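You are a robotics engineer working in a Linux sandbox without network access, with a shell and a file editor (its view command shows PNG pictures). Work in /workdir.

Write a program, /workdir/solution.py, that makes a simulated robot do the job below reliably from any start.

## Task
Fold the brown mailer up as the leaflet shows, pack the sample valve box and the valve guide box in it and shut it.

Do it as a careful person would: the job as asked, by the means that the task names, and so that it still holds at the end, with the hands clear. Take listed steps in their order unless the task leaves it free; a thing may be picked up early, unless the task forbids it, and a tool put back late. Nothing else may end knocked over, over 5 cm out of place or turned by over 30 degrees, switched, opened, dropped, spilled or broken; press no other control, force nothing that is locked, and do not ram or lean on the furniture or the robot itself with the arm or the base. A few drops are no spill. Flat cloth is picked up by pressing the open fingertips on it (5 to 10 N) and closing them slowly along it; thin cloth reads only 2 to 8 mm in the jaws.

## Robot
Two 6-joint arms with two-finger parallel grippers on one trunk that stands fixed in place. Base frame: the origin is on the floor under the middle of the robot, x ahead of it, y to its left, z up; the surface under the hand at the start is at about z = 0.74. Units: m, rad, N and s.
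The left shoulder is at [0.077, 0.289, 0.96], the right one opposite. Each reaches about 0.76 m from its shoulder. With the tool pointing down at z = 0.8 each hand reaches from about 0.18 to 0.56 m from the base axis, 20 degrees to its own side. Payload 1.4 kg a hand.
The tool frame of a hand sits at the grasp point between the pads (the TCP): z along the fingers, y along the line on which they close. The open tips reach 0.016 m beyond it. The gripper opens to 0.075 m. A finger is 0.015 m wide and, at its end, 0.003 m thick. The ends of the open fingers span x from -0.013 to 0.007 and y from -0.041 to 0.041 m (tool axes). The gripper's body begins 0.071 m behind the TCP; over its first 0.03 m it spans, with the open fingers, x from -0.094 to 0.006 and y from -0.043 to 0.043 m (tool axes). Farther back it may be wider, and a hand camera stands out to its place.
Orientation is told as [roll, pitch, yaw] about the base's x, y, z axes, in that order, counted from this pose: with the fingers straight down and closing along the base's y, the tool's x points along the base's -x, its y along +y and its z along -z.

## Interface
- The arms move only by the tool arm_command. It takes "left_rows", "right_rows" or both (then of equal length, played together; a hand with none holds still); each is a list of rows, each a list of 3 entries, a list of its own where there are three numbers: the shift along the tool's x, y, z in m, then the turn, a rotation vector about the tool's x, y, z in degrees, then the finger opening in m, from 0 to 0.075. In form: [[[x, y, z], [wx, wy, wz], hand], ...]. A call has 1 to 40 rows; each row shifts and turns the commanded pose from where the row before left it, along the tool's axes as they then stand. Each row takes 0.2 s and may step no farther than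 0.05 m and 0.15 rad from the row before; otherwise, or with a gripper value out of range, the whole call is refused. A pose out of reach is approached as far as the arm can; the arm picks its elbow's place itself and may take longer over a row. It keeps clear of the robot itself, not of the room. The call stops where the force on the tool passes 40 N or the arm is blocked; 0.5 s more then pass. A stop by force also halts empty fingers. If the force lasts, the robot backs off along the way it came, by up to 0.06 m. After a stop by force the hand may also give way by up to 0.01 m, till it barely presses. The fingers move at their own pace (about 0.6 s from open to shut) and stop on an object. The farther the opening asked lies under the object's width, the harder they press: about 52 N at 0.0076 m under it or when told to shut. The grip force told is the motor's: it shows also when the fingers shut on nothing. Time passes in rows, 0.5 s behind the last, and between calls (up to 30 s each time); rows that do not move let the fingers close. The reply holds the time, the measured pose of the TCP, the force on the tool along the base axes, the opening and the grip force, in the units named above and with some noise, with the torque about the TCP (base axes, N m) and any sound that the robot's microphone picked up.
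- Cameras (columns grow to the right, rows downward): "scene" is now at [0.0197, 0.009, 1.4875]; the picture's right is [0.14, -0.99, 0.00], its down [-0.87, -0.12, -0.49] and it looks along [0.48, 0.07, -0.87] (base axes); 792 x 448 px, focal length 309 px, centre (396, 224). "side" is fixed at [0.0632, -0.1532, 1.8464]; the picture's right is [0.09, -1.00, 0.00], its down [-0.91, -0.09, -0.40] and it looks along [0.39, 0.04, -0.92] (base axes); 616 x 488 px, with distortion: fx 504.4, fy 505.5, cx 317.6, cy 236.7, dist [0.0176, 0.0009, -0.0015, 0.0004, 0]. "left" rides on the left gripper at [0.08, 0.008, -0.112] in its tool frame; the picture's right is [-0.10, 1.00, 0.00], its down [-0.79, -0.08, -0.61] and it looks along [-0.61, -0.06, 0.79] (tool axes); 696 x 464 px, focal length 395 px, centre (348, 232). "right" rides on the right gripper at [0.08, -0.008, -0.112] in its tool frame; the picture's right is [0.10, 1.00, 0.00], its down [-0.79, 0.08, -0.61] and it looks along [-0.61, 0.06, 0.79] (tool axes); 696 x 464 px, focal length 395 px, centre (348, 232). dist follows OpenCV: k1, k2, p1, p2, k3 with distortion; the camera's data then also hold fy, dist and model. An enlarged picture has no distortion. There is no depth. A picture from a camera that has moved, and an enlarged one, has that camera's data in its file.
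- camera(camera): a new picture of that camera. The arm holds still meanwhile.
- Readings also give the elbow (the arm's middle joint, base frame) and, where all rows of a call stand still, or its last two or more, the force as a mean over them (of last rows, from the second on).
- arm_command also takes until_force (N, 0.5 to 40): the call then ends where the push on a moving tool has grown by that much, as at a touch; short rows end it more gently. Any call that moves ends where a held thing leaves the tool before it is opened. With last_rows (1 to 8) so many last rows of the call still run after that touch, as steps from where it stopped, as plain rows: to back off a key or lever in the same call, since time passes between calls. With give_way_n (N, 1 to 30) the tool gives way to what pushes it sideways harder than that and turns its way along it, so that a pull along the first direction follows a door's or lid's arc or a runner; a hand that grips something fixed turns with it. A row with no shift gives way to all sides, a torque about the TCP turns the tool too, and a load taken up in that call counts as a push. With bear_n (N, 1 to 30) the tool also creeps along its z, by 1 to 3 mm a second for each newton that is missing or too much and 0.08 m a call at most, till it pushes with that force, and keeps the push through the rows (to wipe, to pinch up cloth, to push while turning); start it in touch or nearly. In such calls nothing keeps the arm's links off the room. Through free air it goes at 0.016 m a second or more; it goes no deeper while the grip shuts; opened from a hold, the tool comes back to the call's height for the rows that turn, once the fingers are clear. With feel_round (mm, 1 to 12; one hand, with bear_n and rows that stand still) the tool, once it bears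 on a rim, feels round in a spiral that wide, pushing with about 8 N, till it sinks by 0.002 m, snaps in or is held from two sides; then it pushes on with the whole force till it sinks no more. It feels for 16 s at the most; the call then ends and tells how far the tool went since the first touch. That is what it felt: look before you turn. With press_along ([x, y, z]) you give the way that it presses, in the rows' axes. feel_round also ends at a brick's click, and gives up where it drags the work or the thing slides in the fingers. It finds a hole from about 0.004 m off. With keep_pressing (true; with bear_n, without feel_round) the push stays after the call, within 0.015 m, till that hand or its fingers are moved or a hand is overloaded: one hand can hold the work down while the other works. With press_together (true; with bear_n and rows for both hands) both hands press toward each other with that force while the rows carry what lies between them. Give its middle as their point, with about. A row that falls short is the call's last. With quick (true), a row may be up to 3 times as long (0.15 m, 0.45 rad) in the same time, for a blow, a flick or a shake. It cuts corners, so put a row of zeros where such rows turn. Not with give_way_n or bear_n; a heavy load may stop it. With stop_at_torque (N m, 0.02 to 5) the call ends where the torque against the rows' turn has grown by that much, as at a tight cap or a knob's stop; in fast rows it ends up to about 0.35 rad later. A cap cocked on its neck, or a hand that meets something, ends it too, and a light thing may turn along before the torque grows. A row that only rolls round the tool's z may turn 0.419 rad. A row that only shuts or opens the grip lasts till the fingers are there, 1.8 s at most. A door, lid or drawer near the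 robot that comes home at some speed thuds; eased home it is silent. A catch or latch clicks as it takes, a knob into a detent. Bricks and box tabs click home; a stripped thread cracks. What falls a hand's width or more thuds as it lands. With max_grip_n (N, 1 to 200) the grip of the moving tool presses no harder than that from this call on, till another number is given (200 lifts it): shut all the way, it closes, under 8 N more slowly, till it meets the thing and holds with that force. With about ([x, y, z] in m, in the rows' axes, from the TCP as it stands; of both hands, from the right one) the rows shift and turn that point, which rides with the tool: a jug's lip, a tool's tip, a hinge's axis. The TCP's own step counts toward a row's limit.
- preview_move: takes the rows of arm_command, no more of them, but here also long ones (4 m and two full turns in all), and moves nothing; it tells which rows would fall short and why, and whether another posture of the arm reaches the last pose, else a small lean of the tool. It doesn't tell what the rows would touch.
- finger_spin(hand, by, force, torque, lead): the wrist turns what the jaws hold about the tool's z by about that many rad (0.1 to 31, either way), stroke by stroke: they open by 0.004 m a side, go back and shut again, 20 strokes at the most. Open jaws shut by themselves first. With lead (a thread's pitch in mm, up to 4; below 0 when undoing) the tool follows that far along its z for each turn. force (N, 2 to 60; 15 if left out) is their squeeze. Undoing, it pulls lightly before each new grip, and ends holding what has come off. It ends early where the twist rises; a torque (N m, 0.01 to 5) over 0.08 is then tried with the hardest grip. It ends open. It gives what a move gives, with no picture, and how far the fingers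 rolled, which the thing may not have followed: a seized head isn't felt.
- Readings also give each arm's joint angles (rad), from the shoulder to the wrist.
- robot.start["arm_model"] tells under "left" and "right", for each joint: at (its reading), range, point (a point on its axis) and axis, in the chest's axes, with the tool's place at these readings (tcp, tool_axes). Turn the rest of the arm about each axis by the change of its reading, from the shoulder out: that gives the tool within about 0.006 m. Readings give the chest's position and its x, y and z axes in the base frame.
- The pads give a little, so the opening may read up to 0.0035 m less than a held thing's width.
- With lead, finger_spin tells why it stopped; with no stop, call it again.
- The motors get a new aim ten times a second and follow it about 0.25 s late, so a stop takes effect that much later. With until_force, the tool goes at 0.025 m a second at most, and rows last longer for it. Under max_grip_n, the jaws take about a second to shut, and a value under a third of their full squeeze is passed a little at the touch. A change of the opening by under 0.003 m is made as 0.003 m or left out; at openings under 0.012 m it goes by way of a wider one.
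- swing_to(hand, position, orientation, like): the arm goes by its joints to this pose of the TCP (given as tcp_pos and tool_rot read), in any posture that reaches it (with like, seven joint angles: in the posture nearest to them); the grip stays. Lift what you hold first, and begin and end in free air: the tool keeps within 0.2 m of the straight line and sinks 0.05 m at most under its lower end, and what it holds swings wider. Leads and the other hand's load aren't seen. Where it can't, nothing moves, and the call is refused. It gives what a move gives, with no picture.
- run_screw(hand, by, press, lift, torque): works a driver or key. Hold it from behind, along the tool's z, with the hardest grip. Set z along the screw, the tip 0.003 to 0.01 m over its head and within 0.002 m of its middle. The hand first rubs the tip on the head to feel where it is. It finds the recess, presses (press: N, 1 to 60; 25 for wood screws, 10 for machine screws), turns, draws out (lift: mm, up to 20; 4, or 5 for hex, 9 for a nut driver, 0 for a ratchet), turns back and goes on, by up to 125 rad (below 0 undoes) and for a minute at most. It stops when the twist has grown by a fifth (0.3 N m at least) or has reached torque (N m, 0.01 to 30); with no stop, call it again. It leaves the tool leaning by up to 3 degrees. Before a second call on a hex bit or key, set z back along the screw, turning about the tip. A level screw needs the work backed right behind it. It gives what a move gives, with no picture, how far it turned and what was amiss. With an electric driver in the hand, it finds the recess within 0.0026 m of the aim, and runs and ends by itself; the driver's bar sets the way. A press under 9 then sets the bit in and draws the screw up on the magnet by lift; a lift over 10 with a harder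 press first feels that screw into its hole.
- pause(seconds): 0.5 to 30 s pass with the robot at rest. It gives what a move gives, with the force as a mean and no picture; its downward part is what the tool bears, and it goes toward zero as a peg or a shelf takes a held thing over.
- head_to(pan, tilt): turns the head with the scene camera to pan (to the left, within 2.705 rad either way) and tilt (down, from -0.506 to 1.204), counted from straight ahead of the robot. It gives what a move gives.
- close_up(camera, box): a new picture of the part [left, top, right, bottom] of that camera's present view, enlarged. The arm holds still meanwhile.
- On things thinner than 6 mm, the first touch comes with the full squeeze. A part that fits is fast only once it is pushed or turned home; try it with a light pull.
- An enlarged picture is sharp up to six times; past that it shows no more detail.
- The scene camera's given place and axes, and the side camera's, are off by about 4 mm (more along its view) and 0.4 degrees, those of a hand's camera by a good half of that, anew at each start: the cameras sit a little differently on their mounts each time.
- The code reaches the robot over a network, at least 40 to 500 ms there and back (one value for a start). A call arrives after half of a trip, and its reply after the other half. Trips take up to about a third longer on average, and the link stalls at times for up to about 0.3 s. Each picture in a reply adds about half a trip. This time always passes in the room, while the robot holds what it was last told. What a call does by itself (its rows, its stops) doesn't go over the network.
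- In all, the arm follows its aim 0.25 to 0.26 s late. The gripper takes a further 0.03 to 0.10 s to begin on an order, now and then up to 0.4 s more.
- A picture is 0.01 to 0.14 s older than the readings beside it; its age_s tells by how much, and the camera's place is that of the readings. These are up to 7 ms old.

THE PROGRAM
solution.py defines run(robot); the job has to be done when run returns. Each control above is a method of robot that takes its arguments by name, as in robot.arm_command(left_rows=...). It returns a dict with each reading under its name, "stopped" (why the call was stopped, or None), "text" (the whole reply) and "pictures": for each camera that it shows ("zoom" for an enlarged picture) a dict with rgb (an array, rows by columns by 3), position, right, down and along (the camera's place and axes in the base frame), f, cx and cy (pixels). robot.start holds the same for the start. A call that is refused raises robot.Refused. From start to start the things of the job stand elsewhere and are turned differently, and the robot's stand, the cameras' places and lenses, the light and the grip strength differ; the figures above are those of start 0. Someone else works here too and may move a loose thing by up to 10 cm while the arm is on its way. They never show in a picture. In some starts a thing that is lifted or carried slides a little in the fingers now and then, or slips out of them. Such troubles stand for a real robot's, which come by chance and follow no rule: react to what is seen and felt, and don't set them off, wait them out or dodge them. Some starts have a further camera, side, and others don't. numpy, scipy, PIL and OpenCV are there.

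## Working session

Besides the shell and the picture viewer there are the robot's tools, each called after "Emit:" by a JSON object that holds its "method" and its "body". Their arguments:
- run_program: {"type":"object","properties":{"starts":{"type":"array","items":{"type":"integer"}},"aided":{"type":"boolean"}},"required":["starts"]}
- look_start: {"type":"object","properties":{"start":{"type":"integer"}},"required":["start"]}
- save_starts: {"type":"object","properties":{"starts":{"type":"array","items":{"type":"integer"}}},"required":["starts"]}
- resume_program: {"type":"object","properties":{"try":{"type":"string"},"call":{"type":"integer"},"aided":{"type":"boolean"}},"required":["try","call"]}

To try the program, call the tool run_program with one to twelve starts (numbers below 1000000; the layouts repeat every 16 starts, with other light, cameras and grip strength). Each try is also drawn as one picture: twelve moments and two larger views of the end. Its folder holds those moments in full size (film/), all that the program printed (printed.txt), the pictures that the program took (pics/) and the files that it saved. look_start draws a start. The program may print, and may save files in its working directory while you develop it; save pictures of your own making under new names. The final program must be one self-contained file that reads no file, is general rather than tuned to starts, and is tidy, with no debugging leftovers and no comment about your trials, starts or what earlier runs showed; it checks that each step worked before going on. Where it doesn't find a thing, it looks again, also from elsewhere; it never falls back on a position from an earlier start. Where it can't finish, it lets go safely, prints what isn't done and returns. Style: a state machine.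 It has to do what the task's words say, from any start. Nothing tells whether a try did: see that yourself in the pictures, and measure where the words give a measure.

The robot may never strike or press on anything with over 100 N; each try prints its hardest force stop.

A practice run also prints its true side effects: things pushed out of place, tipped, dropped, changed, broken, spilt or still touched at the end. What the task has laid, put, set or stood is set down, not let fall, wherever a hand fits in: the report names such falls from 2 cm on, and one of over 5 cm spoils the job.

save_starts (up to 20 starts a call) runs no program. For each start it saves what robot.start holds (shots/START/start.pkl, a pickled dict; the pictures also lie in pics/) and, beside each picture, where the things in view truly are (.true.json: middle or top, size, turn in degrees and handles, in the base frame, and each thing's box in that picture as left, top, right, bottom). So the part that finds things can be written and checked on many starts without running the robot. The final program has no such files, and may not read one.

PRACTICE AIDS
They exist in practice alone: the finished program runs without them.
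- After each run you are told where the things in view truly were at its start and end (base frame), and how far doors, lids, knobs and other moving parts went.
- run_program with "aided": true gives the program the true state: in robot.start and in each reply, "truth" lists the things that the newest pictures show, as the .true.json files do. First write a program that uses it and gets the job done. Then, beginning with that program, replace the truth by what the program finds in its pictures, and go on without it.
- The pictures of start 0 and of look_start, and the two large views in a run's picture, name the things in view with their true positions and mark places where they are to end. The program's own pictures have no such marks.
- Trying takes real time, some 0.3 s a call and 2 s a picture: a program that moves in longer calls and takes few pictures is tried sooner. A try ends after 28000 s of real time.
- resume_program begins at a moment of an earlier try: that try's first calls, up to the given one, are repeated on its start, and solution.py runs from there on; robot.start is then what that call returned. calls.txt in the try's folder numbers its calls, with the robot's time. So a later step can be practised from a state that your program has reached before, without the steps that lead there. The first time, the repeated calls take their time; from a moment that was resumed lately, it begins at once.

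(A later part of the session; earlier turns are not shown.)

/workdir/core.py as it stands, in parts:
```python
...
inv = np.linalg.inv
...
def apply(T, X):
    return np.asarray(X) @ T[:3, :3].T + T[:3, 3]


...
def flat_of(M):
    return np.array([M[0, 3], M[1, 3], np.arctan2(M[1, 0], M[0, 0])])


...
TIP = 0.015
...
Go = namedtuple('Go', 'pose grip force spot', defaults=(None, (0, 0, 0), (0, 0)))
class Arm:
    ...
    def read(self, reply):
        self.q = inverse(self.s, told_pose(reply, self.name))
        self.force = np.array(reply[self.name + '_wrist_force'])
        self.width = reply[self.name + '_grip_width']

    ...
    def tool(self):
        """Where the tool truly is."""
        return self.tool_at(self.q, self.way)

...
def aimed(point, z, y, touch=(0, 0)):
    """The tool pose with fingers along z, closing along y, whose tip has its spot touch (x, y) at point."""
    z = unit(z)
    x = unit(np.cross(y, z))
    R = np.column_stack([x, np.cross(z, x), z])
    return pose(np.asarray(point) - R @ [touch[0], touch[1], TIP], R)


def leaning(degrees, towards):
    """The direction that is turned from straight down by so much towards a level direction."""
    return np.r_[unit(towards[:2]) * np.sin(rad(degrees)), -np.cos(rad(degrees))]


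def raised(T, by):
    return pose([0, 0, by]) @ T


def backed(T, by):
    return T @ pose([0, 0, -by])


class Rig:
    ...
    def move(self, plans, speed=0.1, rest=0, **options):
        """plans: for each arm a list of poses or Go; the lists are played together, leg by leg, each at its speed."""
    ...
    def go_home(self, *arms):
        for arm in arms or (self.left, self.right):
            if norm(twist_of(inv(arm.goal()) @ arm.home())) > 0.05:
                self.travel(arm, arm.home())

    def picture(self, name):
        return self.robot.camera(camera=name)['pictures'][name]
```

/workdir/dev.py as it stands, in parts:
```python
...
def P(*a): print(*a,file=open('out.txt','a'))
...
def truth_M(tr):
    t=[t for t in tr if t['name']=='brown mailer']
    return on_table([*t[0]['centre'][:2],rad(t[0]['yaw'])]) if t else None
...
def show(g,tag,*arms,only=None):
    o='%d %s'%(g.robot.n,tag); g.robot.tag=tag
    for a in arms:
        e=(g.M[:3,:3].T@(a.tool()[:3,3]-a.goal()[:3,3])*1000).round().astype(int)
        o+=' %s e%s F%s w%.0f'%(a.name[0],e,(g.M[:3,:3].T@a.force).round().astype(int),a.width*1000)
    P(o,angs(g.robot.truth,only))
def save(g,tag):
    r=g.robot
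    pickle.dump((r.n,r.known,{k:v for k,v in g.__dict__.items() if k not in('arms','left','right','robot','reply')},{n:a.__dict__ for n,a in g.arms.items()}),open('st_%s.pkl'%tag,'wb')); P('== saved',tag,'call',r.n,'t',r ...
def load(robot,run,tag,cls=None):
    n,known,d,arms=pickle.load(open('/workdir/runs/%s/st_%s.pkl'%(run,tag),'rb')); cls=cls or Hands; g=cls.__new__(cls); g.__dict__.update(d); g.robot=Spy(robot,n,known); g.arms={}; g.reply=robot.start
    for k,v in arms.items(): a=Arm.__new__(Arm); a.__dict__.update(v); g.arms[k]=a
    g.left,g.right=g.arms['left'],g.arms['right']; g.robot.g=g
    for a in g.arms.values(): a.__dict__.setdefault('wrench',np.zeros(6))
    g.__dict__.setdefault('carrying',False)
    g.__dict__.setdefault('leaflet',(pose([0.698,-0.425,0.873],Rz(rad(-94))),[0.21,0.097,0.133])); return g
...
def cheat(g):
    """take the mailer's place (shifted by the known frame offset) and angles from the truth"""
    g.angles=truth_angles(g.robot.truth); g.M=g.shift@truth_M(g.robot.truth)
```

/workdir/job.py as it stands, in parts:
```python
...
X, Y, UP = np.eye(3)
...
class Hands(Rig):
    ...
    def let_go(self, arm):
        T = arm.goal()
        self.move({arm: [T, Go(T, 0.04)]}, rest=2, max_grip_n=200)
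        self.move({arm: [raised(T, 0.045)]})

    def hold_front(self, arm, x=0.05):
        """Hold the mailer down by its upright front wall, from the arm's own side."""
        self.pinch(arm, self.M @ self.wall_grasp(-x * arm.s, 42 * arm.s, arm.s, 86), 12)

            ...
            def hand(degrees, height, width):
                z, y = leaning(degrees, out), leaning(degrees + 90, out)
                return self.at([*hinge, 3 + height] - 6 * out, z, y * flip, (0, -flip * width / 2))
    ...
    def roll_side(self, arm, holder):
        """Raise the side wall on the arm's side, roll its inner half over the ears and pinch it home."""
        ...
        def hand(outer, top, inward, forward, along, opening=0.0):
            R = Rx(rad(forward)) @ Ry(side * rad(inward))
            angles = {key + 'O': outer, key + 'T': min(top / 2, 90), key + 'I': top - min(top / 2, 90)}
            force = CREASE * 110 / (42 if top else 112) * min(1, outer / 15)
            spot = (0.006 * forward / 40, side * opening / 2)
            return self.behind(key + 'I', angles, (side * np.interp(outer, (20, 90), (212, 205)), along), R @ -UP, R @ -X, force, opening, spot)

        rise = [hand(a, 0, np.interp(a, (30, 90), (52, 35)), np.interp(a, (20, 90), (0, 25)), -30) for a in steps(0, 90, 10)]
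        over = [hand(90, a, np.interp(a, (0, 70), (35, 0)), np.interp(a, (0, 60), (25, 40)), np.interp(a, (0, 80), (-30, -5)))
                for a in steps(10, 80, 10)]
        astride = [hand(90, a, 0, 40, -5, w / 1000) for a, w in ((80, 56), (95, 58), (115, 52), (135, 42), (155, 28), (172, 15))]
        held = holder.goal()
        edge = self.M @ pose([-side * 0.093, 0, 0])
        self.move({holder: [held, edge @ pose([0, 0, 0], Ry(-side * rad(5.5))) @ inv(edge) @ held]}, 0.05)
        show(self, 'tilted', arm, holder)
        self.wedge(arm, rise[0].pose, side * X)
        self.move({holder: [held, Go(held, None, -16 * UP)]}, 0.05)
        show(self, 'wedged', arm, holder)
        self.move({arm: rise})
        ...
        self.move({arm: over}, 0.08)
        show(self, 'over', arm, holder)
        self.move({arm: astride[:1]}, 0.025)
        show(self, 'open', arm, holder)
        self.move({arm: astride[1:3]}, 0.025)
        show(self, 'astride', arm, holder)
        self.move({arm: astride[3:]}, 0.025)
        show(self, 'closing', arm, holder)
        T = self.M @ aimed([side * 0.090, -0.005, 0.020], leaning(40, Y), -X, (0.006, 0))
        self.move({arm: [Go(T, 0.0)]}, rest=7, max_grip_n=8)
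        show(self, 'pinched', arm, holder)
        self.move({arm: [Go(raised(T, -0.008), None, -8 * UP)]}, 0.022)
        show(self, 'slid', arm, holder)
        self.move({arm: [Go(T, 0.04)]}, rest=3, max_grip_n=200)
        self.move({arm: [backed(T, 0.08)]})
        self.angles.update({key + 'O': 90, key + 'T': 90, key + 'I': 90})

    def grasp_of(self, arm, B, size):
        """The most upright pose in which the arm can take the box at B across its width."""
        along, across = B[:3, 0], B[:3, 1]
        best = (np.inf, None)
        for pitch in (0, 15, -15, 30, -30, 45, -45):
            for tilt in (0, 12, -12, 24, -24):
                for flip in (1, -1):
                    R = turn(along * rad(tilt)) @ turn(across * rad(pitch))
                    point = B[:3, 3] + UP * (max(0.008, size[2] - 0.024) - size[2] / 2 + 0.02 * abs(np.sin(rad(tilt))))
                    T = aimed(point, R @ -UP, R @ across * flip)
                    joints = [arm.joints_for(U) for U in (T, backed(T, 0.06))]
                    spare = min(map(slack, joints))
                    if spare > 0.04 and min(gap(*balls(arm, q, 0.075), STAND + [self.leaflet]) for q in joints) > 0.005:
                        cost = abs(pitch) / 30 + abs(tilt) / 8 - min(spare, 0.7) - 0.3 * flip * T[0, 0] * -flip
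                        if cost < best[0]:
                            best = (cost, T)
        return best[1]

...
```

```bash
cd /workdir; cat vis.py; echo ------; cat dev.py; echo -----; cat exp.py; echo ----; cat exp1.py; echo ----; cat tail.py mk.sh v.sh last.sh L.py
```

```text
import cv2
def arc(cx,cy,r,a0,a1,n): return [(cx+r*np.cos(a),cy+r*np.sin(a)) for a in np.radians(np.linspace(a0,a1,n))]
def mirror(pts): return [(-x,y) for x,y in pts[::-1]]
def flipy(pts): return [(x,-y) for x,y in pts[::-1]]
EAR=[(90,59.7),(138,59.7),(141.5,63.5),(141.5,101),(117,115.5),(90,117.3)]
OUTER=[(93.2,-56.5),(98,-57.8),(156.4,-57.8),(156.4,57.8),(98,57.8),(93.2,56.5)]
TOP=[(156.4,-54.3),(163.1,-54),(163.1,54),(156.4,54.3)]
INNER=[(163.1,-54),(223.4,-50.7),(223.4,50.7),(163.1,54)]
WING=[(82,121.5),(91,122.5),(101,127),(112,135.5),(124,149.5),(135.5,168),(135.5,203),(82,222)]
TUCK=[(77,229.1)]+arc(54,262,23,0,90,5); TUCK=TUCK+mirror(TUCK)
FRONT=[(-90,-56.5),(-90,-119.5)]+arc(0,-119.5,11,180,0,7)+[(90,-119.5),(90,-56.5)]
# name: parent, point on hinge, hinge axis, outline (counter-clockwise, flat, mm)
PANELS={'base':(None,None,None,[(-93.2,-56.5),(93.2,-56.5),(93.2,56.5),(-93.2,56.5)]),
 'F':('base',(0,-56.5),(-1,0),FRONT),'B':('base',(0,56.5),(1,0),[(-90,56.5),(90,56.5),(90,119.5),(-90,119.5)]),
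 'L':('B',(0,119.5),(1,0),[(-82,119.5),(82,119.5),(82,229.1),(-82,229.1)]),'T':('L',(0,229.1),(1,0),TUCK)}
for n,s in(('r',1),('l',-1)):
    m=(lambda p:p) if s>0 else mirror
    PANELS.update({n+'FE':('F',(90*s,0),(0,-s),m(flipy(EAR))),n+'BE':('B',(90*s,0),(0,-s),m(EAR)),n+'O':('base',(93.2*s,0),(0,-s),m(OUTER)),
      n+'T':(n+'O',(156.4*s,0),(0,-s),m(TOP)),n+'I':(n+'T',(163.1*s,0),(0,-s),m(INNER)),n+'W':('L',(82*s,0),(0,-s),m(WING))})
SLOTS=[[(sx*86.5+a,sy*29.5+b) for a,b in((-2.3,-11.7),(-2.3,11.7),(2.3,11.7),(2.3,-11.7))] for sx in(1,-1) for sy in(1,-1)]
def frames(ang):
    out={}
    for n,(par,p,ax,_) in PANELS.items():
        if par is None: out[n]=np.eye(4); continue
        R=turn(np.array([*ax,0])*np.radians(ang.get(n,0))); c=np.array([*p,1.5])/1000
        out[n]=out[par]@pose(c-R@c,R)
    return out
def campose(c): return pose(c['position'],Rotation.from_matrix(np.column_stack([c['right'],c['down'],c['along']])).as_matrix())
def pix(c,X):
    z=np.maximum(X[...,2],1e-3); x=X[...,0]/z; y=X[...,1]/z
    if c.get('dist') is not None:
        k1,k2,p1,p2,k3=c['dist']; r=np.minimum(x*x+y*y,2); g=1+k1*r+k2*r*r+k3*r**3
        x,y=x*g+2*p1*x*y+p2*(r+2*x*x), y*g+p1*(r+2*y*y)+2*p2*x*y
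    return np.stack([c['cx']-.5+c['f']*x,c['cy']-.5+c.get('fy',c['f'])*y],-1)
def flat_mask(res,half):
    n=int(2*half/res); m=np.zeros((n,n),np.uint8)
    for P_ in PANELS.values(): cv2.fillPoly(m,[np.round((np.array(P_[3])+half)/res*16-8).astype(np.int32)],1,shift=4)
    return m
def flat_edges(step=4):
    m=flat_mask(0.5,320); X=[];N=[]
    for poly in [p[3] for p in PANELS.values()]+SLOTS:
        poly=np.array(poly,float); slot=len(poly)==4 and np.ptp(poly[:,0])<5
        for a,b in zip(poly,np.roll(poly,-1,0)):
            L=np.linalg.norm(b-a); t=(b-a)/L; nr=np.array([t[1],-t[0]])
            if L<4: continue
            k=max(1,int((L-3)/step))
            for u in (np.arange(k)+.5)/k*(L-3)+1.5:
                p=a+t*u; o=((p+nr*3.5+320)/0.5).astype(int)
                if abs(p[0])>223 and 16<abs(p[1])<43: continue
                if slot or not m[o[1],o[0]]: X.append([*p,3]); N.append([*nr,0])
    return np.array(X)/1000,np.array(N)
FX,FN=flat_edges()
def classes(rgb):
    f=cv2.GaussianBlur(rgb,(0,0),0.7).astype(np.float32)+2; r,g,b=f[...,0],f[...,1],f[...,2]
    brown=(r>1.06*g)&(r<1.55*g)&(g>1.03*b)&(g<1.8*b)&(r>45)
    green=(g>1.15*r)&(g>0.95*b)&(g>22)
    return brown,green
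def sample(img,uv): return cv2.remap(img,uv[...,0].astype(np.float32),uv[...,1].astype(np.float32),cv2.INTER_LINEAR,borderMode=cv2.BORDER_CONSTANT)
def find_blank(cams,z=0.743):
    res=5.; xs=np.arange(-150,1000,res); ys=np.arange(-750,750,res); X,Y=np.meshgrid(xs,ys); W=np.stack([X/1000,Y/1000,X*0+z],-1)
    ev=np.zeros(X.shape,np.float32)
    for c in cams:
        br,gr=classes(c['rgb']); Xc=apply(inv(campose(c)),W)
        ev+=sample(br.astype(np.float32)-gr,pix(c,Xc))*(Xc[...,2]>0.05)
    ev=np.clip(ev,-1,1); m=flat_mask(res,320); ring=cv2.dilate(m,np.ones((9,9)))-m; t=m.astype(np.float32)-ring
    best=(-1e9,)
    pad=cv2.copyMakeBorder(ev,64,63,64,63,cv2.BORDER_CONSTANT,value=0)
    for a in range(0,360,3):
        tr=cv2.warpAffine(t,cv2.getRotationMatrix2D((63.5,63.5),-a,1),(128,128))
        _,v,_,l=cv2.minMaxLoc(cv2.matchTemplate(pad,tr,cv2.TM_CCORR))
        if v>best[0]: best=(v,a,xs[l[0]]-res/2,ys[l[1]]-res/2)
    return pose([best[2]/1000,best[3]/1000,0.74],Rz(np.radians(best[1]))),best[0]/abs(t).sum()
def fit_flat(c,T,sig=(0.02,0.07),spans=(40,28,18,10,6,4,4)):
    """T: blank in camera frame. Returns refined T, information matrix (twist in camera frame), count, rms."""
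    br,gr=classes(c['rgb']); red=cv2.GaussianBlur(c['rgb'][...,0].astype(np.float32),(0,0),0.8); brf=br.astype(np.float32); grf=gr.astype(np.float32)
    h,w=red.shape; T0=T.copy(); prior=np.diag([sig[0]**-2]*3+[sig[1]**-2]*3)
    for span in spans:
        Xc=apply(T,FX); u=pix(c,Xc); tan=pix(c,apply(T,FX+np.cross([0,0,1],FN)*1e-3))-u; nr=np.stack([tan[:,1],-tan[:,0]],1); nr/=np.linalg.norm(nr,axis=1)[:,None]+1e-9
        nr*=np.sign(np.sum(nr*(pix(c,apply(T,FX+FN*1e-3))-u),1))[:,None]
        ok=(Xc[:,2]>0.04)&(u[:,0]>4)&(u[:,0]<w-5)&(u[:,1]>4)&(u[:,1]<h-5)
        if ok.sum()<12: return T0,np.zeros((6,6)),0,9
        Xc,u,nr=Xc[ok],u[ok],nr[ok]; s=np.arange(-span-1,span+2.); S=u[:,None]+s[None,:,None]*nr[:,None]
        v=sample(red,S); g=(v[:,:-2]-v[:,2:]); S=S[:,1:-1]; d=nr[:,None]
        side=(3+c['f']*0.0035/Xc[:,2])[:,None,None]
        good=(sample(brf,S-3*d)>0.6)&((sample(grf,S+3*d)>0.5)|(sample(grf,S+side*d)>0.5))
        sc=g*good/(v[:,:-2]+20)*(1-0.4*(s[1:-1]/span)**2); k=np.clip(sc.argmax(1),1,g.shape[1]-2); i=np.arange(len(k))
        a,b,e=g[i,k-1],g[i,k],g[i,k+1]; off=s[1:-1][k]+np.clip(0.5*(a-e)/np.minimum(a-2*b+e,-1e-6),-1,1)
        ok=sc[i,k]>0.08; Xc,nr,tgt=Xc[ok],nr[ok],(u+off[:,None]*nr)[ok]
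        if ok.sum()<12: return T0,np.zeros((6,6)),0,9
        for it in range(4):
            r=np.sum((pix(c,Xc)-tgt)*nr,1)
            gx=np.stack([np.sum((pix(c,Xc+e*1e-5)-tgt)*nr,1)-r for e in np.eye(3)],1)/1e-5
            J=np.hstack([gx,np.cross(Xc,gx)]); scale=max(0.6,span/(3+2*it)); wt=1/(1+(r/scale)**2)**(1 if it<2 else 2)
            H=(J*wt[:,None]).T@J/(scale*3)**2; D=T@inv(T0); x0=np.r_[D[:3,3],turn_of(D[:3,:3])]
            dx=twist(-np.linalg.solve(H+prior,J.T@(wt*r)/(scale*3)**2+prior@x0)); T=dx@T; Xc=apply(dx,Xc)
    return T,H,int((abs(r)<1.5).sum()),float(np.sqrt(np.sum(wt*r*r)/wt.sum()))
def draw(c,T,ang={},col=(255,0,255),img=None):
    img=c['rgb'].copy() if img is None else img; Fr=frames(ang)
    for n,P_ in PANELS.items():
        X=apply(T@Fr[n],np.array([[*p,3 if not ang else 1.5] for p in P_[3]])/1000)
        if X[:,2].min()>0.02: cv2.polylines(img,[np.round(pix(c,X)*16).astype(np.int32)],True,col,1,cv2.LINE_AA,4)
    return img
def calibrate(arm, views, M, hold=0.003):
    """views: (q, way, blank in camera, information). Fits the arm's errors and the blank's place."""
    m0 = flat_of(M); roots = []
    for q, way, T, H in views:
        noise = np.diag([0.0005 ** 2] * 3 + [0.002 ** 2] * 3)
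        roots.append(np.linalg.cholesky(inv(inv(H + np.eye(6)) + noise)).T)
    def misfit(x):
        Mx = on_table(m0 + x[18:])
        r = [W @ twist_of(inv(arm.camera_at(q, way, x[:18])) @ Mx @ inv(T)) for (q, way, T, H), W in zip(views, roots)]
        return np.concatenate(r + [x[:18] / arm.SPREAD, x[18:] / [hold, hold, 3 * hold]])
    f = least_squares(misfit, np.r_[arm.errors, 0, 0, 0], x_scale=0.01, loss='soft_l1', f_scale=2.5)
    arm.errors = f.x[:18]
    return f
------
import pickle
np.set_printoptions(precision=3,suppress=True,linewidth=200)
def P(*a): print(*a,file=open('out.txt','a'))
class Spy:
    def __init__(s,robot,n=0,known=None): s.r=robot; s.n=n; s.start=robot.start; s.Refused=robot.Refused; s.known=known or {}; s.t=0; s.g=None; s.log=[]; s.note(robot.start); s.tag=''
    def note(s,r):
        for t in r.get('truth',[]): s.known[t['name']]=t
        s.truth=list(s.known.values())
    def __getattr__(s,k):
        f=getattr(s.r,k)
        def g(**kw):
            s.n+=1; r=f(**kw); s.note(r); s.t=r.get('t',s.t)
            for a in r:
                if a in('stopped','text','t','taken','truth','pictures','chest position','chest axes','head pan, tilt','stops so far') or a.startswith('left') or a.startswith('right') or 'times' in a: continue
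                P('  ~',s.n,a,str(r[a])[:70])
            if s.g is not None and 'left_tcp_pos' in r:
                h={}
                for n,a in s.g.arms.items(): h[n]=(a.tool_at(inverse(a.s,told_pose(r,n)),a.way),r[n+'_grip_width'],a.goal(),r[n+'_wrist_force'],r[n+'_finger_force'])
                pickle.dump(dict(n=s.n,hands=h,truth=s.truth,M=s.g.M,tag=s.tag,t=s.t,raw={n:(inverse(a.s,a.told),inverse(a.s,told_pose(r,n)),r[n+'_wrist_force'],r[n+'_torque']) for n,a in s.g.arms.items()}),open('log.pkl','ab'))
            return r
        return g
SHORT={'front wall':'F','back wall':'B','lid':'L','tuck flap':'T','front ear':'FE','back ear':'BE','outer wall':'O','wall top':'T','inner wall':'I','lid wing':'W'}
def truth_angles(tr):
    o={}
    for t in tr:
        if 'now' in t:
            n=t['name'][13:]; p=''
            for w in('left ','right '):
                if n.startswith(w): p=w[0]; n=n[len(w):]
            o[p+SHORT.get(n,n)]=t['now']
    return o
def truth_M(tr):
    t=[t for t in tr if t['name']=='brown mailer']
    return on_table([*t[0]['centre'][:2],rad(t[0]['yaw'])]) if t else None
def truth_boxes(tr): return {t['name']:pose(t['centre'],Rz(rad(t['yaw']))) for t in tr if t['name'] in('sample valve box','valve guide box')}
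def angs(tr,only=None):
    o=['%s=%.0f'%kv for kv in sorted(truth_angles(tr).items()) if abs(kv[1])>1.5 and (only is None or kv[0] in only)]
    return ' '.join(o+['M(%d %d %d)%d/%d'%(t['centre'][0]*1e3,t['centre'][1]*1e3,t['centre'][2]*1e3-741,t['yaw'],t['tilt']) for t in tr if t['name']=='brown mailer'])
def axes(z,y):
    z=unit(z); x=unit(np.cross(y,z)); return np.column_stack([x,np.cross(z,x),z])
def tip(M,p,z,y,off=0,ox=0):
    R=axes(z,y); return M@pose(np.array(p)/1000-R@[ox/1000,off/1000,0.015],R)
def show(g,tag,*arms,only=None):
    o='%d %s'%(g.robot.n,tag); g.robot.tag=tag
    for a in arms:
        e=(g.M[:3,:3].T@(a.tool()[:3,3]-a.goal()[:3,3])*1000).round().astype(int)
        o+=' %s e%s F%s w%.0f'%(a.name[0],e,(g.M[:3,:3].T@a.force).round().astype(int),a.width*1000)
    P(o,angs(g.robot.truth,only))
def save(g,tag):
    r=g.robot
    pickle.dump((r.n,r.known,{k:v for k,v in g.__dict__.items() if k not in('arms','left','right','robot','reply')},{n:a.__dict__ for n,a in g.arms.items()}),open('st_%s.pkl'%tag,'wb')); P('== saved',tag,'call',r.n,'t',r.t)
def load(robot,run,tag,cls=None):
    n,known,d,arms=pickle.load(open('/workdir/runs/%s/st_%s.pkl'%(run,tag),'rb')); cls=cls or Hands; g=cls.__new__(cls); g.__dict__.update(d); g.robot=Spy(robot,n,known); g.arms={}; g.reply=robot.start
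    for k,v in arms.items(): a=Arm.__new__(Arm); a.__dict__.update(v); g.arms[k]=a
    g.left,g.right=g.arms['left'],g.arms['right']; g.robot.g=g
    for a in g.arms.values(): a.__dict__.setdefault('wrench',np.zeros(6))
    g.__dict__.setdefault('carrying',False)
    g.__dict__.setdefault('leaflet',(pose([0.698,-0.425,0.873],Rz(rad(-94))),[0.21,0.097,0.133])); return g
def fresh(robot,cls=None):
    g=(cls or Hands)(Spy(robot)); g.robot.g=g; return g
def cheat(g):
    """take the mailer's place (shifted by the known frame offset) and angles from the truth"""
    g.angles=truth_angles(g.robot.truth); g.M=g.shift@truth_M(g.robot.truth)
-----
def run(robot):
    g=load(robot,'040_start13','pin'); L,R=g.left,g.right
    O=['B','F','rO','rT','rI','rBE','rFE']
    def sh(tag): show(g,tag+' z%.1f'%(1000*apply(inv(g.M)@a.tool(),[0.006,0,TIP])[2]),a,only=O)
    a=R; h=L; side=1; key='r'
    T=g.M@aimed([0.086,0.028,0.026],leaning(48,Y),-X,(0.006,0))
    g.move({a:[Go(T,0.016)]},0.03,rest=2); sh('turned')
    g.move({a:[Go(raised(T,0.002),0.0)]},rest=7,max_grip_n=30); sh('pinched')
    g.move({a:[Go(T,0.0)]},rest=2,max_grip_n=6); sh('light'); save(g,'pin')
    for z,f in ((4,6),(8,7),(12,8),(15,10),(17,14),(18,18),(19,22),(20,26)):
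        U=raised(T,-z/1000)
        g.move({a:[Go(U,None,-f*UP)]},0.02,rest=1); sh('down%d'%z)
        if 'heard' in g.reply: break
    g.move({a:[U,Go(U,0.04)]},rest=3,max_grip_n=200); sh('open')
    g.move({a:[backed(U,0.08)]}); sh('away'); save(g,'R')
----
def run(robot):
    g=fresh(robot); L,R=g.left,g.right
    def look(tag):
        g._t=tag; g.picture('scene'); cheat(g); show(g,tag)
    g.survey(); P('M',flat_of(g.M),flat_of(truth_M(g.robot.truth)))
    g.shift=g.M@inv(truth_M(g.robot.truth)); g.boxes={k:g.shift@v for k,v in truth_boxes(g.robot.truth).items()}
    for t in g.robot.truth:
        if 'leaflet' in t['name']: g.leaflet=(pose(t['centre'],Rz(rad(t['yaw']))),[0.21,0.097,0.133])
    for a in(L,R): P('cal',g.learn_arm(a,4))
    g.park(L,'sample valve box'); g.go_home(L); g.park(R,'valve guide box'); show(g,'parked'); save(g,'P')
    for k in range(3):
        d=flat_of(inv(LID_LEFT)@g.M)
        if norm(d[:2])<0.015 and abs(d[2])<0.06: break
        g.slide_blank(LID_LEFT); P('bel',flat_of(g.M)); g.go_home(); g.survey(); P('seen',flat_of(g.M)); show(g,'drag')
    for a in(L,R): P('cal',g.learn_arm(a,8))
    g.picture('scene'); g.shift=g.M@inv(truth_M(g.robot.truth)); save(g,'A')
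    g.crease([(35,-56.5),(-35,-56.5)],(0,-1),63); g.go_home(); look('Fcrease')
    g.crease([(0,229.1),(30,229.1),(-30,229.1)],(0,1),56); g.go_home(); look('Tcrease'); save(g,'C')
    g.pin(L,(0,12,3),leaning(45,-Y),X); show(g,'pin',L)
    g.raise_wall(R,'F',35,[(0,48),(160,46)]); show(g,'F',L,R); g.go_home(R); g.unpin(L); g.go_home(L); look('Fdone'); save(g,'F')
    g.pin(R,(188,0,3),leaning(40,Y),X,0.03); show(g,'pin',R)
    g.raise_wall(L,'B',45,[(0,208),(80,205),(100,55),(160,50)]); show(g,'B',L,R); g.go_home(L); g.unpin(R); g.go_home(R); look('Bdone'); save(g,'B')
    g.turn_tray(LID_AWAY); g.go_home(); look('turned'); save(g,'T')
----
_run=run
def run(robot):
    import traceback
    try: _run(robot)
    except Exception as e: P('EXC',type(e).__name__,str(e)[:200],[(f.name,f.lineno) for f in traceback.extract_tb(e.__traceback__)][1:5])
cd /workdir; cat core.py vis.py job.py dev.py ${1:-exp.py} tail.py > solution.py; python3 -c "import ast;ast.parse(open('solution.py').read())"
cd /workdir; d=$(sh last.sh); echo $d $(tail -1 $d/calls.txt); cat $d/out.txt; grep -A12 Traceback $d/printed.txt | tail -4; [ -n "$1" ] && python3 mont.py /tmp/a.png ${2:-3} ${3:-0.7} $(ls $d/pics/*.png | tail -$1); true
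ls -d /workdir/runs/* | sort | tail -1
from PIL import Image
import json,glob,time,sys
for _f in('core','vis','job','dev','geo'): exec(open('/workdir/%s.py'%_f).read())
def loadpic(p):
    p=p.replace('.png',''); c=json.load(open(p+'.json')); c['rgb']=np.array(Image.open(p+'.png').convert('RGB')); return c

class R0: start={}; Refused=Exception
def ck(run,tag): return load(R0(),run,tag)
```

```bash
cd /workdir; cat geo.py; echo -----; cat fake.py; echo ----; cat lv.py
```

```text
# offline geometry: clearances and rendering
from scipy.spatial import ConvexHull
def box(x0,x1,y0,y1,z0,z1): return np.array([[x,y,z] for x in(x0,x1) for y in(y0,y1) for z in(z0,z1)],float)
def capsule(a,b,r,n=8):
    a,b=np.array(a,float),np.array(b,float); d=unit(b-a); u=unit(np.cross(d,[.3,.5,.81])); v=np.cross(d,u)
    ring=np.array([u*np.cos(t)+v*np.sin(t) for t in np.arange(n)*2*np.pi/n])*r
    return np.vstack([a+ring,b+ring])
SEC=[(15,-5,6.5,2.5),(-10,-27,7.3,6),(-25,-39,8,13),(-43,-55,8.6,21),(-55,-90,9,25),(-63,-90,9,25)]
class Piece:
    def __init__(s,name,V):
        s.name=name; s.V=V; h=ConvexHull(V); s.E=np.unique(h.equations.round(7),axis=0); s.F=h.simplices; s.N=h.equations[:,:3]
        ed={tuple(sorted((f[i],f[(i+1)%3]))) for f in s.F for i in range(3)}
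        s.P=np.vstack([np.linspace(V[a],V[b],int(norm(V[a]-V[b])/0.008)+2) for a,b in ed])
def mk_hand():
    o=[]
    for sg in(1,-1):
        for k in range(len(SEC)-1):
            V=[[x,sg*y,z] for z,x0,x1,t in SEC[k:k+2] for x in(x0,x1) for y in(0,t)]
            o.append((Piece('tip' if k==0 else 'finger',np.array(V)/1000),sg))
    for n,V in(('body',box(-94,6,-43,43,-90,-63)),('motor',capsule((-44,0,-90),(-44,0,-150),29)),('cam',box(76,104,-22,22,-134,-106)),('stick',capsule((-20,0,-125),(80,0,-125),8)),('wrist',capsule((-44,0,-140),(-44,0,-200),36))):
        o.append((Piece(n,V/1000),0))
    return o
HANDP=mk_hand()
def hand_pieces(T,w,s=None,arm=True):
    o=[(p,T@pose([0,sg*w/2,0])) for p,sg in HANDP]
    q=inverse(s,T) if s and arm else None
    if q is not None:
        p,R,_=links(s,q)
        o+=[(Piece(n,capsule(a,b,r)),np.eye(4)) for n,a,b,r in(('j5',p[4]+R[:,0]*.035,p[4]+R[:,0]*.095,0.034),('j4',p[4],p[3]+unit(p[3]-p[4])*0.03,0.042),('fore',p[3],p[2],0.04),('upper',p[2],p[1],0.045))]
    return o
def panel_pts(n,step=3):
    poly=np.array(PANELS[n][3],np.float32); lo,hi=poly.min(0),poly.max(0)
    g=[(x,y) for x in np.arange(lo[0],hi[0],step*2) for y in np.arange(lo[1],hi[1],step*2) if cv2.pointPolygonTest(poly,(float(x),float(y)),False)>=0]
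    for a,b in zip(poly,np.roll(poly,-1,0)): g+=list(np.linspace(a,b,int(norm(a-b)/step)+2))
    return np.array([[*p,1.5] for p in g])/1000
PP={n:panel_pts(n) for n in PANELS}
def dist(piece,T,X):
    Y=apply(inv(T),X); return (Y@piece.E[:,:3].T+piece.E[:,3]).max(1).min()
PLATE=Piece('plate',box(-.15,.125,-.42,.42,.885,.90))
def clearances(hands,M,ang,limit=0.004):
    """hands: {name:(T,w)} -> {(hand,part,what):mm}"""
    out={}; Fr=frames(ang); W={n:apply(M@Fr[n],PP[n]) for n in PANELS}; hp={h:hand_pieces(T,w,SIDE[h]) for h,(T,w) in hands.items()}
    def note(k,d,lim=limit):
        if d<lim: out[k]=min(out.get(k,99),round(d*1000))
    for h,ps in hp.items():
        for p,T in ps:
            V=apply(T,p.V); lo,hi=V.min(0)-0.02,V.max(0)+0.02
            note((h[0],p.name,'table'),V[:,2].min()-TABLE)
            if lo[0]<0.16 and p.name!='upper': note((h[0],p.name,'plate'),dist(PLATE,np.eye(4),apply(T,p.P)),0.03)
            for n,X in W.items():
                X=X[((X>lo)&(X<hi)).all(1)]
                if len(X): note((h[0],p.name,n),dist(p,T,X)-0.0015)
    if len(hp)==2:
        X=np.vstack([apply(T,p.P) for p,T in hp['left']])
        for p,T in hp['right']: note(('r',p.name,'LEFT'),dist(p,T,X),0.02)
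    return out
def render(hands,M,ang,eye=(-300,-750,550),at=(0,20,60),f=1000,size=(520,400),extra=[],text='',arm=False):
    eye=apply(M,np.array(eye)/1000); at=apply(M,np.array(at)/1000); z=unit(at-eye); x=unit(np.cross(z,[0,0.001,1])); C=inv(pose(eye,np.column_stack([x,np.cross(z,x),z])))
    Wd,H=size; img=np.zeros((H,Wd,3),np.uint8); img[:]=(70,120,90); zb=np.zeros((H,Wd)); ids=np.zeros((H,Wd),int); cnt=[0]
    def face(V,col,n=None):
        X=apply(C,V)
        if X[:,2].min()<0.03: return
        uv=X[:,:2]/X[:,2:]*f+[Wd/2,H/2]; x0,y0=np.maximum(uv.min(0).astype(int),0); x1,y1=np.minimum(uv.max(0).astype(int)+2,[Wd,H])
        if x1<=x0 or y1<=y0: return
        m=np.zeros((y1-y0,x1-x0),np.uint8); cv2.fillPoly(m,[np.round((uv-[x0,y0])*16).astype(np.int32)],1,shift=4)
        nr=np.linalg.svd(X-X.mean(0))[2][2]; d=nr@X[0]
        if abs(d)<1e-5: return
        u,v=np.meshgrid((np.arange(x0,x1)-Wd/2)/f,(np.arange(y0,y1)-H/2)/f); iz=np.clip((nr[0]*u+nr[1]*v+nr[2])/d,1/X[:,2].max(),1/X[:,2].min())
        k=(m>0)&(iz>zb[y0:y1,x0:x1]); zb[y0:y1,x0:x1][k]=iz[k]; img[y0:y1,x0:x1][k]=np.array(col)*(0.55+0.45*abs(nr@unit([.3,.6,.75]))); ids[y0:y1,x0:x1][k]=cnt[0]
    Fr=frames(ang)
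    for n,P_ in PANELS.items(): cnt[0]+=1; face(apply(M@Fr[n],np.array([[*p,1.5] for p in P_[3]])/1000),(225,185,130))
    items=[(p,T,(110,130,230) if h=='left' else (230,110,110)) for h,(T0,w) in hands.items() for p,T in hand_pieces(T0,w,SIDE[h],arm)]+extra
    for p,T,col in items:
        cnt[0]+=1; V=apply(T,p.V)
        for fa in p.F: face(V[fa],col)
    e=(ids!=np.roll(ids,1,0))|(ids!=np.roll(ids,1,1)); img[e]=img[e]*0.4
    cv2.putText(img,text,(4,14),0,0.45,(255,255,255),1,cv2.LINE_AA)
    return img
def sheet(imgs,cols=3,out='/tmp/a.png'):
    while len(imgs)%cols: imgs.append(imgs[0]*0)
    Image.fromarray(np.vstack([np.hstack(imgs[i:i+cols]) for i in range(0,len(imgs),cols)])).save(out)
-----
# offline dry run: reach, ways and (with -c) clearances at the ends of calls
import sys,pickle,os,json
from PIL import Image
src=open('/workdir/solution.py').read(); G={'__name__':'x'}; exec(src,G); exec(open('/workdir/geo.py').read(),G); G['Image']=Image; globals().update({k:v for k,v in G.items() if k[:2]!='__'})
G['P']=lambda *a:None
G['save']=lambda *a:None
G['cheat']=lambda g:g.angles.update({'Fdone':{'F':88},'Bdone':{'B':86}}.get(getattr(g,'_t',0),{}))
G['DRY']=True
def sh(g,tag,*a,**k): g.robot.tag=tag
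G['show']=sh
os.chdir('/tmp'); os.path.exists('log.pkl') and os.remove('log.pkl')
class Refused(Exception): pass
class Fake:
    Refused=Refused
    def __init__(s,n):
        s.start=pickle.load(open('/workdir/shots/%d/start.pkl'%n,'rb'))
        t=json.load(open('/workdir/shots/%d/pics/000_scene.true.json'%n)); s.start['truth']=t if isinstance(t,list) else t['things']
        s.T={a:told_pose(s.start,a) for a in SIDE}; s.w={a:0.075 for a in SIDE}; s.g=None; s.seen={}
    def rep(s):
        r={'stopped':None,'t':0,'pictures':{**s.start['pictures'],'zoom':s.start['pictures']['scene']}}
        for a in SIDE:
            r[a+'_tcp_pos']=s.T[a][:3,3]; r[a+'_tool_rot']=Rotation.from_matrix(s.T[a][:3,:3]@DOWN).as_euler('xyz'); r[a+'_wrist_force']=[0,0,0]; r[a+'_grip_width']=s.w[a]; r[a+'_finger_force']=0; r[a+'_torque']=[0,0,0]
        return r
    def swing_to(s,hand,position,orientation,like):
        s.T[hand]=pose(position,Rotation.from_euler('xyz',orientation).as_matrix()@DOWN); return s.rep()
    def arm_command(s,**k):
        for a in SIDE:
            for r in k.get(a+'_rows',[]):
                assert norm(r[0])<=0.05 and norm(rad(r[1]))<=0.15 and 0<=r[2]<=0.075,r
                s.T[a]=s.T[a]@twist(np.r_[r[0],rad(r[1])]); s.w[a]=r[2]
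        return s.rep()
    def __getattr__(s,k): return lambda **kw:s.rep()
f=Fake(int(sys.argv[1]))
ol=G['load']
def ld(robot,*a,**k):
    f.start.pop('truth'); g=ol(robot,*a,**k)
    for n,arm in g.arms.items(): f.T[n]=arm.told.copy(); f.w[n]=arm.grip; arm.q=arm.aim.copy()
    return g
def sv(g):
    g.go_home()
    if g.M is None: g.M=truth_M(g.robot.truth)
G['Hands'].survey=sv; G['Hands'].learn_arm=lambda g,a,n:0; G['Hands'].see_flat=lambda g:0
G['load']=ld; G['LAG'][:]=0; G['PLAY'][:]=0
def tr(g,arm,T,*a,_o=G['Rig'].travel,**k):
    try: return _o(g,arm,T,*a,**k)
    except Stuck:
        q=arm.joints_for(T); print('goal',T[:3,3],'q',q,'slack',slack(q))
        if q is not None:
            o=g.other(arm); print('rooms',[round(gap(*balls(arm,q,0),[b]),3) for b in [BENCH,g.leaflet]+STAND],'obst',gap(*balls(arm,q,0),g.obstacles()),'all',g.room(arm,q,0,[g.leaflet],balls(o,o.q,o.width)))
        raise
G['Rig'].travel=tr
if len(sys.argv)>2:
    REP={}; lim=float(sys.argv[2])/1000
    def fo(g,paths,*a,_o=G['Rig'].follow,**k):
        import inspect; st=inspect.stack(); fr=[x for x in st if x.function=='run'][0]; i=st.index(fr)
        key=(fr.lineno,st[i-1].function,'travel' if any(x.function in('travel','tr') for x in st) else '')
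        if REP.get('key')!=key: flush(); REP['key']=key
        for marks in list(zip(*paths.values()))[::-1][::1 if not key[2] else 2]:
            h={n:(x.goal(),max(x.grip,0.003)) for n,x in g.arms.items()}
            for x,m in zip(paths,marks): h[x.name]=(x.tool_at(m[0],np.zeros(6)),m[1])
            for kk,v in clearances(h,g.M,g.angles,lim).items():
                if kk[0] in[x.name[0] for x in paths] or kk[2]=='LEFT': REP.setdefault('c',{})[kk]=min(v,REP.get('c',{}).get(kk,99))
        return _o(g,paths,*a,**k)
    def flush():
        if REP.get('c'): print(*REP['key'],' '.join('%s.%s/%s=%d'%(*k,v) for k,v in REP['c'].items() if not(k[1]=='tip' and k[2] in('table','base'))))
        REP.clear()
    G['Rig'].follow=fo
    import atexit; atexit.register(flush)
try: G['_run'](f); print('dry run ok')
except Stuck as e:
    import traceback; print('STUCK',e,[(x.name,x.lineno) for x in traceback.extract_tb(e.__traceback__)][1:5])
----
import sys,pickle
exec(open('/workdir/L.py').read())
exec(open('/workdir/geo.py').read())
exec(open('/workdir/dev.py').read())
def logs(d):
    f=open(d+'/log.pkl','rb'); o=[]
    while True:
        try: o.append(pickle.load(f))
        except EOFError: return o
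if __name__=='__main__':
    import subprocess
    d=sys.argv[1] if len(sys.argv)>1 and sys.argv[1]!='-' else subprocess.check_output(['sh','last.sh']).decode().strip()
    if len(sys.argv)>2 and sys.argv[2][0]=='r':
        eye=eval(sys.argv[2][1:] or '(-650,-450,450)'); E={e['n']:e for e in logs(d)}; ims=[]
        for n in map(int,sys.argv[3:]):
            e=E[max(k for k in E if k<=n)]; h={k:v[:2] for k,v in e['hands'].items()}; an=truth_angles(e['truth'])
            ims.append(render(h,e['M'],an,eye=eye,size=(420,320),f=900,text='%d %s'%(e['n'],e['tag']))); print(e['n'],clearances(h,e['M'],an))
        sheet(ims,3); sys.exit()
    a,b=(int(sys.argv[2]),int(sys.argv[3])) if len(sys.argv)>3 else (0,999)
    for e in logs(d):
        if a<=e['n']<=b:
            s='%d'%e['n']; Mi=inv(e['M'])
            for h,(T,w,G,F,ff) in e['hands'].items():
                if abs(T[1,3])<0.47 or T[2,3]<0.95: s+=' %s%s e%s F%s w%.0f'%(h[0],(apply(Mi@T,[0,0,TIP])*1000).round().astype(int),(Mi[:3,:3]@(T-G)[:3,3]*1000).round().astype(int),np.round(Mi[:3,:3]@F).astype(int),w*1000)
            print(s,angs(e['truth']))
```

```bash
cd /workdir; python3 - <<'E'
s=open('job.py').read()
a=s.index("        T = self.M @ aimed([side * 0.090, -0.005, 0.020]")
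b=s.index("    def grasp_of(")
s=s[:a]+'''        self.latch(arm)

    def latch(self, arm):
        """Pinch the doubled side wall and press on its top until the tabs click."""
        side, key = -arm.s, arm.name[0]
        T = self.M @ aimed([side * 0.088, 0.024, 0.024], leaning(46, Y), -X, (0.006, 0))
        self.move({arm: [Go(T, 0.016)]}, 0.03, rest=2)
        show(self, 'turned', arm)
        self.move({arm: [Go(raised(T, 0.002), 0.0)]}, rest=7, max_grip_n=30)
        show(self, 'pinched', arm)
        save(self, 'pin')
        self.move({arm: [Go(T, 0.013)]}, rest=3, max_grip_n=7)
        show(self, 'eased', arm)
        self.move({arm: [Go(T, 0.0)]}, rest=8, max_grip_n=7)
        show(self, 'light %.1f' % self.reply[arm.name + '_finger_force'], arm)
        for depth, force in ((6, 4), (10, 6), (13, 9), (14, 13), (15, 17), (16, 21), (17, 25)):
            U = raised(T, -depth / 1000)
            self.move({arm: [Go(U, None, -force * UP)]}, 0.02, rest=1)
            show(self, 'down %d z%.1f' % (depth, 1000 * apply(inv(self.M) @ arm.tool(), [0.006, 0, TIP])[2]), arm)
            if 'heard' in self.reply:
                break
        self.move({arm: [raised(U, 0.004)]}, rest=2)
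        self.move({arm: [Go(raised(U, 0.004), 0.04)]}, rest=2, max_grip_n=200)
        show(self, 'open', arm)
        self.move({arm: [backed(U, 0.09)]})
        self.angles.update({key + 'O': 90, key + 'T': 80, key + 'I': 100})

'''+s[b:]
s=s.replace("np.interp(a, (0, 60), (25, 40)), np.interp(a, (0, 80), (-30, -5)))","np.interp(a, (0, 60), (25, 40)), np.interp(a, (0, 80), (-30, 0)))")
s=s.replace("astride = [hand(90, a, 0, 40, -5, w / 1000) for a, w in","astride = [hand(90, a, 0, 40, np.interp(a, (80, 155), (0, 20)), w / 1000) for a, w in")
open('job.py','w').write(s)
E
cat > exp.py <<'E'
def run(robot):
    g=load(robot,'041_start13','R'); L,R=g.left,g.right
    g.angles.update(rO=90,rT=80,rI=100)
    g.go_home(R); g.let_go(L); g.go_home(L); g.picture('scene'); show(g,'home'); P(flat_of(g.M),flat_of(g.shift@truth_M(g.robot.truth))); cheat(g); save(g,'R2')
    g.hold_front(R,0.03); show(g,'held',R)
    g.roll_side(L,R); show(g,'done',L,R)
    g.go_home(L); g.let_go(R); g.go_home(R); g.picture('scene'); show(g,'home'); cheat(g); save(g,'W')
E
sh mk.sh; python3 fake.py 13 2
```

```text
1047 go_home travel r.tip/rT=0 r.tip/rI=0
1047 let_go  l.tip/F=-2 l.finger/F=-2
1048 hold_front  r.tip/F=-2 r.finger/F=-2
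1049 roll_side  r.tip/F=-2 r.finger/F=-2
1049 roll_side  l.tip/lI=-2 r.tip/F=-2 r.finger/F=-2 r.finger/LEFT=5 r.body/LEFT=13 r.j5/LEFT=12 l.finger/lFE=-3 l.tip/lBE=-4 l.finger/lBE=-5 l.body/lFE=-1
1050 go_home travel r.finger/LEFT=18
1050 let_go  r.tip/F=-2 r.finger/F=-2
dry run ok
```

Emit:
{"method": "resume_program", "body": {"try": "041_start13", "call": 286, "aided": true}}

```text
start 13: the program ran to its end; ended at 861 s after 36 calls; force stops 0; side effects: sample box front is still touched; picture: runs/042_start13/film.png
truly, at the start (base frame, m): brown mailer middle [0.356, -0.043, 0.741], turned -91.0 degrees; sample valve box middle [0.353, 0.221, 0.757], turned -167.0 degrees; brown mailer inside top [0.36, -0.043, 0.743], turned -91.0 degrees; valve guide box middle [0.416, -0.375, 0.75], turned 103.0 degrees; brown mailer left front ear middle [0.27, 0.073, 0.741], turned to -0.0 degrees (shut 90.0, open 0.0); brown mailer left outer wall middle [0.357, 0.082, 0.741], turned to -0.0 degrees (shut 90.0, open 0.0); brown mailer left wall top middle [0.357, 0.117, 0.741], turned to 0.0 degrees (shut 90.0, open 0.0); brown mailer left inner wall middle [0.358, 0.151, 0.741], turned to 0.0 degrees (shut 90.0, open 0.0); brown mailer right front ear middle [0.268, -0.157, 0.741], turned to -0.0 degrees (shut 90.0, open 0.0); brown mailer right outer wall middle [0.354, -0.168, 0.741], turned to -0.0 degrees (shut 90.0, open 0.0); brown mailer right wall top middle [0.354, -0.203, 0.741], turned to 0.0 degrees (shut 90.0, open 0.0); brown mailer front wall middle [0.268, -0.042, 0.741], turned to 0.0 degrees (shut 90.0, open 0.0); brown mailer right inner wall middle [0.354, -0.237, 0.741], turned to 0.0 degrees (shut 90.0, open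 0.0); brown mailer left back ear middle [0.444, 0.071, 0.741], turned to 0.0 degrees (shut 90.0, open 0.0); brown mailer right back ear middle [0.441, -0.159, 0.741], turned to 0.0 degrees (shut 90.0, open 0.0); brown mailer back wall middle [0.444, -0.044, 0.741], turned to -0.0 degrees (shut 90.0, open 0.0)
truly, at the end (base frame, m): brown mailer middle [0.376, 0.0, 0.744], turned -87.0 degrees; sample valve box middle [0.529, 0.435, 0.757], turned 158.0 degrees; brown mailer inside top [0.38, 0.0, 0.746], turned -87.0 degrees; valve guide box middle [0.386, -0.476, 0.75], turned 179.0 degrees; brown mailer left wall top middle [0.369, 0.09, 0.808], turned to 79.5 degrees (shut 90.0, open 0.0); brown mailer left front ear middle [0.338, 0.088, 0.773], turned to 89.5 degrees (shut 90.0, open 0.0); brown mailer front wall middle [0.318, -0.003, 0.773], turned to 88.7 degrees (shut 90.0, open 0.0); brown mailer left inner wall middle [0.37, 0.086, 0.778], turned to 99.8 degrees (shut 90.0, open 0.0); brown mailer left outer wall middle [0.37, 0.093, 0.776], turned to 89.6 degrees (shut 90.0, open 0.0); brown mailer right wall top middle [0.378, -0.09, 0.808], turned to 80.1 degrees (shut 90.0, open 0.0); brown mailer right inner wall middle [0.379, -0.086, 0.777], turned to 99.2 degrees (shut 90.0, open 0.0); brown mailer right outer wall middle [0.379, -0.094, 0.776], turned to 89.6 degrees (shut 90.0, open 0.0); brown mailer left back ear middle [0.402, 0.091, 0.776], turned to 89.5 degrees (shut 90.0, open 0.0); brown mailer left lid wing middle [0.423, 0.108, 0.865], turned to 0.1 degrees (shut 90.0, open 0.0); brown mailer right back ear middle [0.411, -0.089, 0.776], turned to 89.5 degrees (shut 90.0, open 0.0); brown mailer back wall middle [0.432, 0.003,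 0.779], turned to 89.1 degrees (shut 90.0, open 0.0)
truly, parts that move: brown mailer left front ear turns from 90 (shut) to 0 (open) degrees: -0 at the start, -0 to 90.5 on the way, 89.5 at the end; brown mailer left outer wall turns from 90 (shut) to 0 (open) degrees: -0 at the start, -0 to 90.4 on the way, 89.6 at the end; brown mailer left wall top turns from 90 (shut) to 0 (open) degrees: 0 at the start, 0 to 79.9 on the way, 79.5 at the end; brown mailer left inner wall turns from 90 (shut) to 0 (open) degrees: 0 at the start, 0 to 102.2 on the way, 99.8 at the end; brown mailer right front ear turns from 90 (shut) to 0 (open) degrees: -0 at the start, -0 to 90 on the way, 89.5 at the end; brown mailer right outer wall turns from 90 (shut) to 0 (open) degrees: -0 at the start, -0 to 90.4 on the way, 89.6 at the end; brown mailer right wall top turns from 90 (shut) to 0 (open) degrees: 0 at the start, 0 to 80.1 on the way, 80.1 at the end; brown mailer front wall turns from 90 (shut) to 0 (open) degrees: 0 at the start, 0 to 88.7 on the way, 88.7 at the end
```

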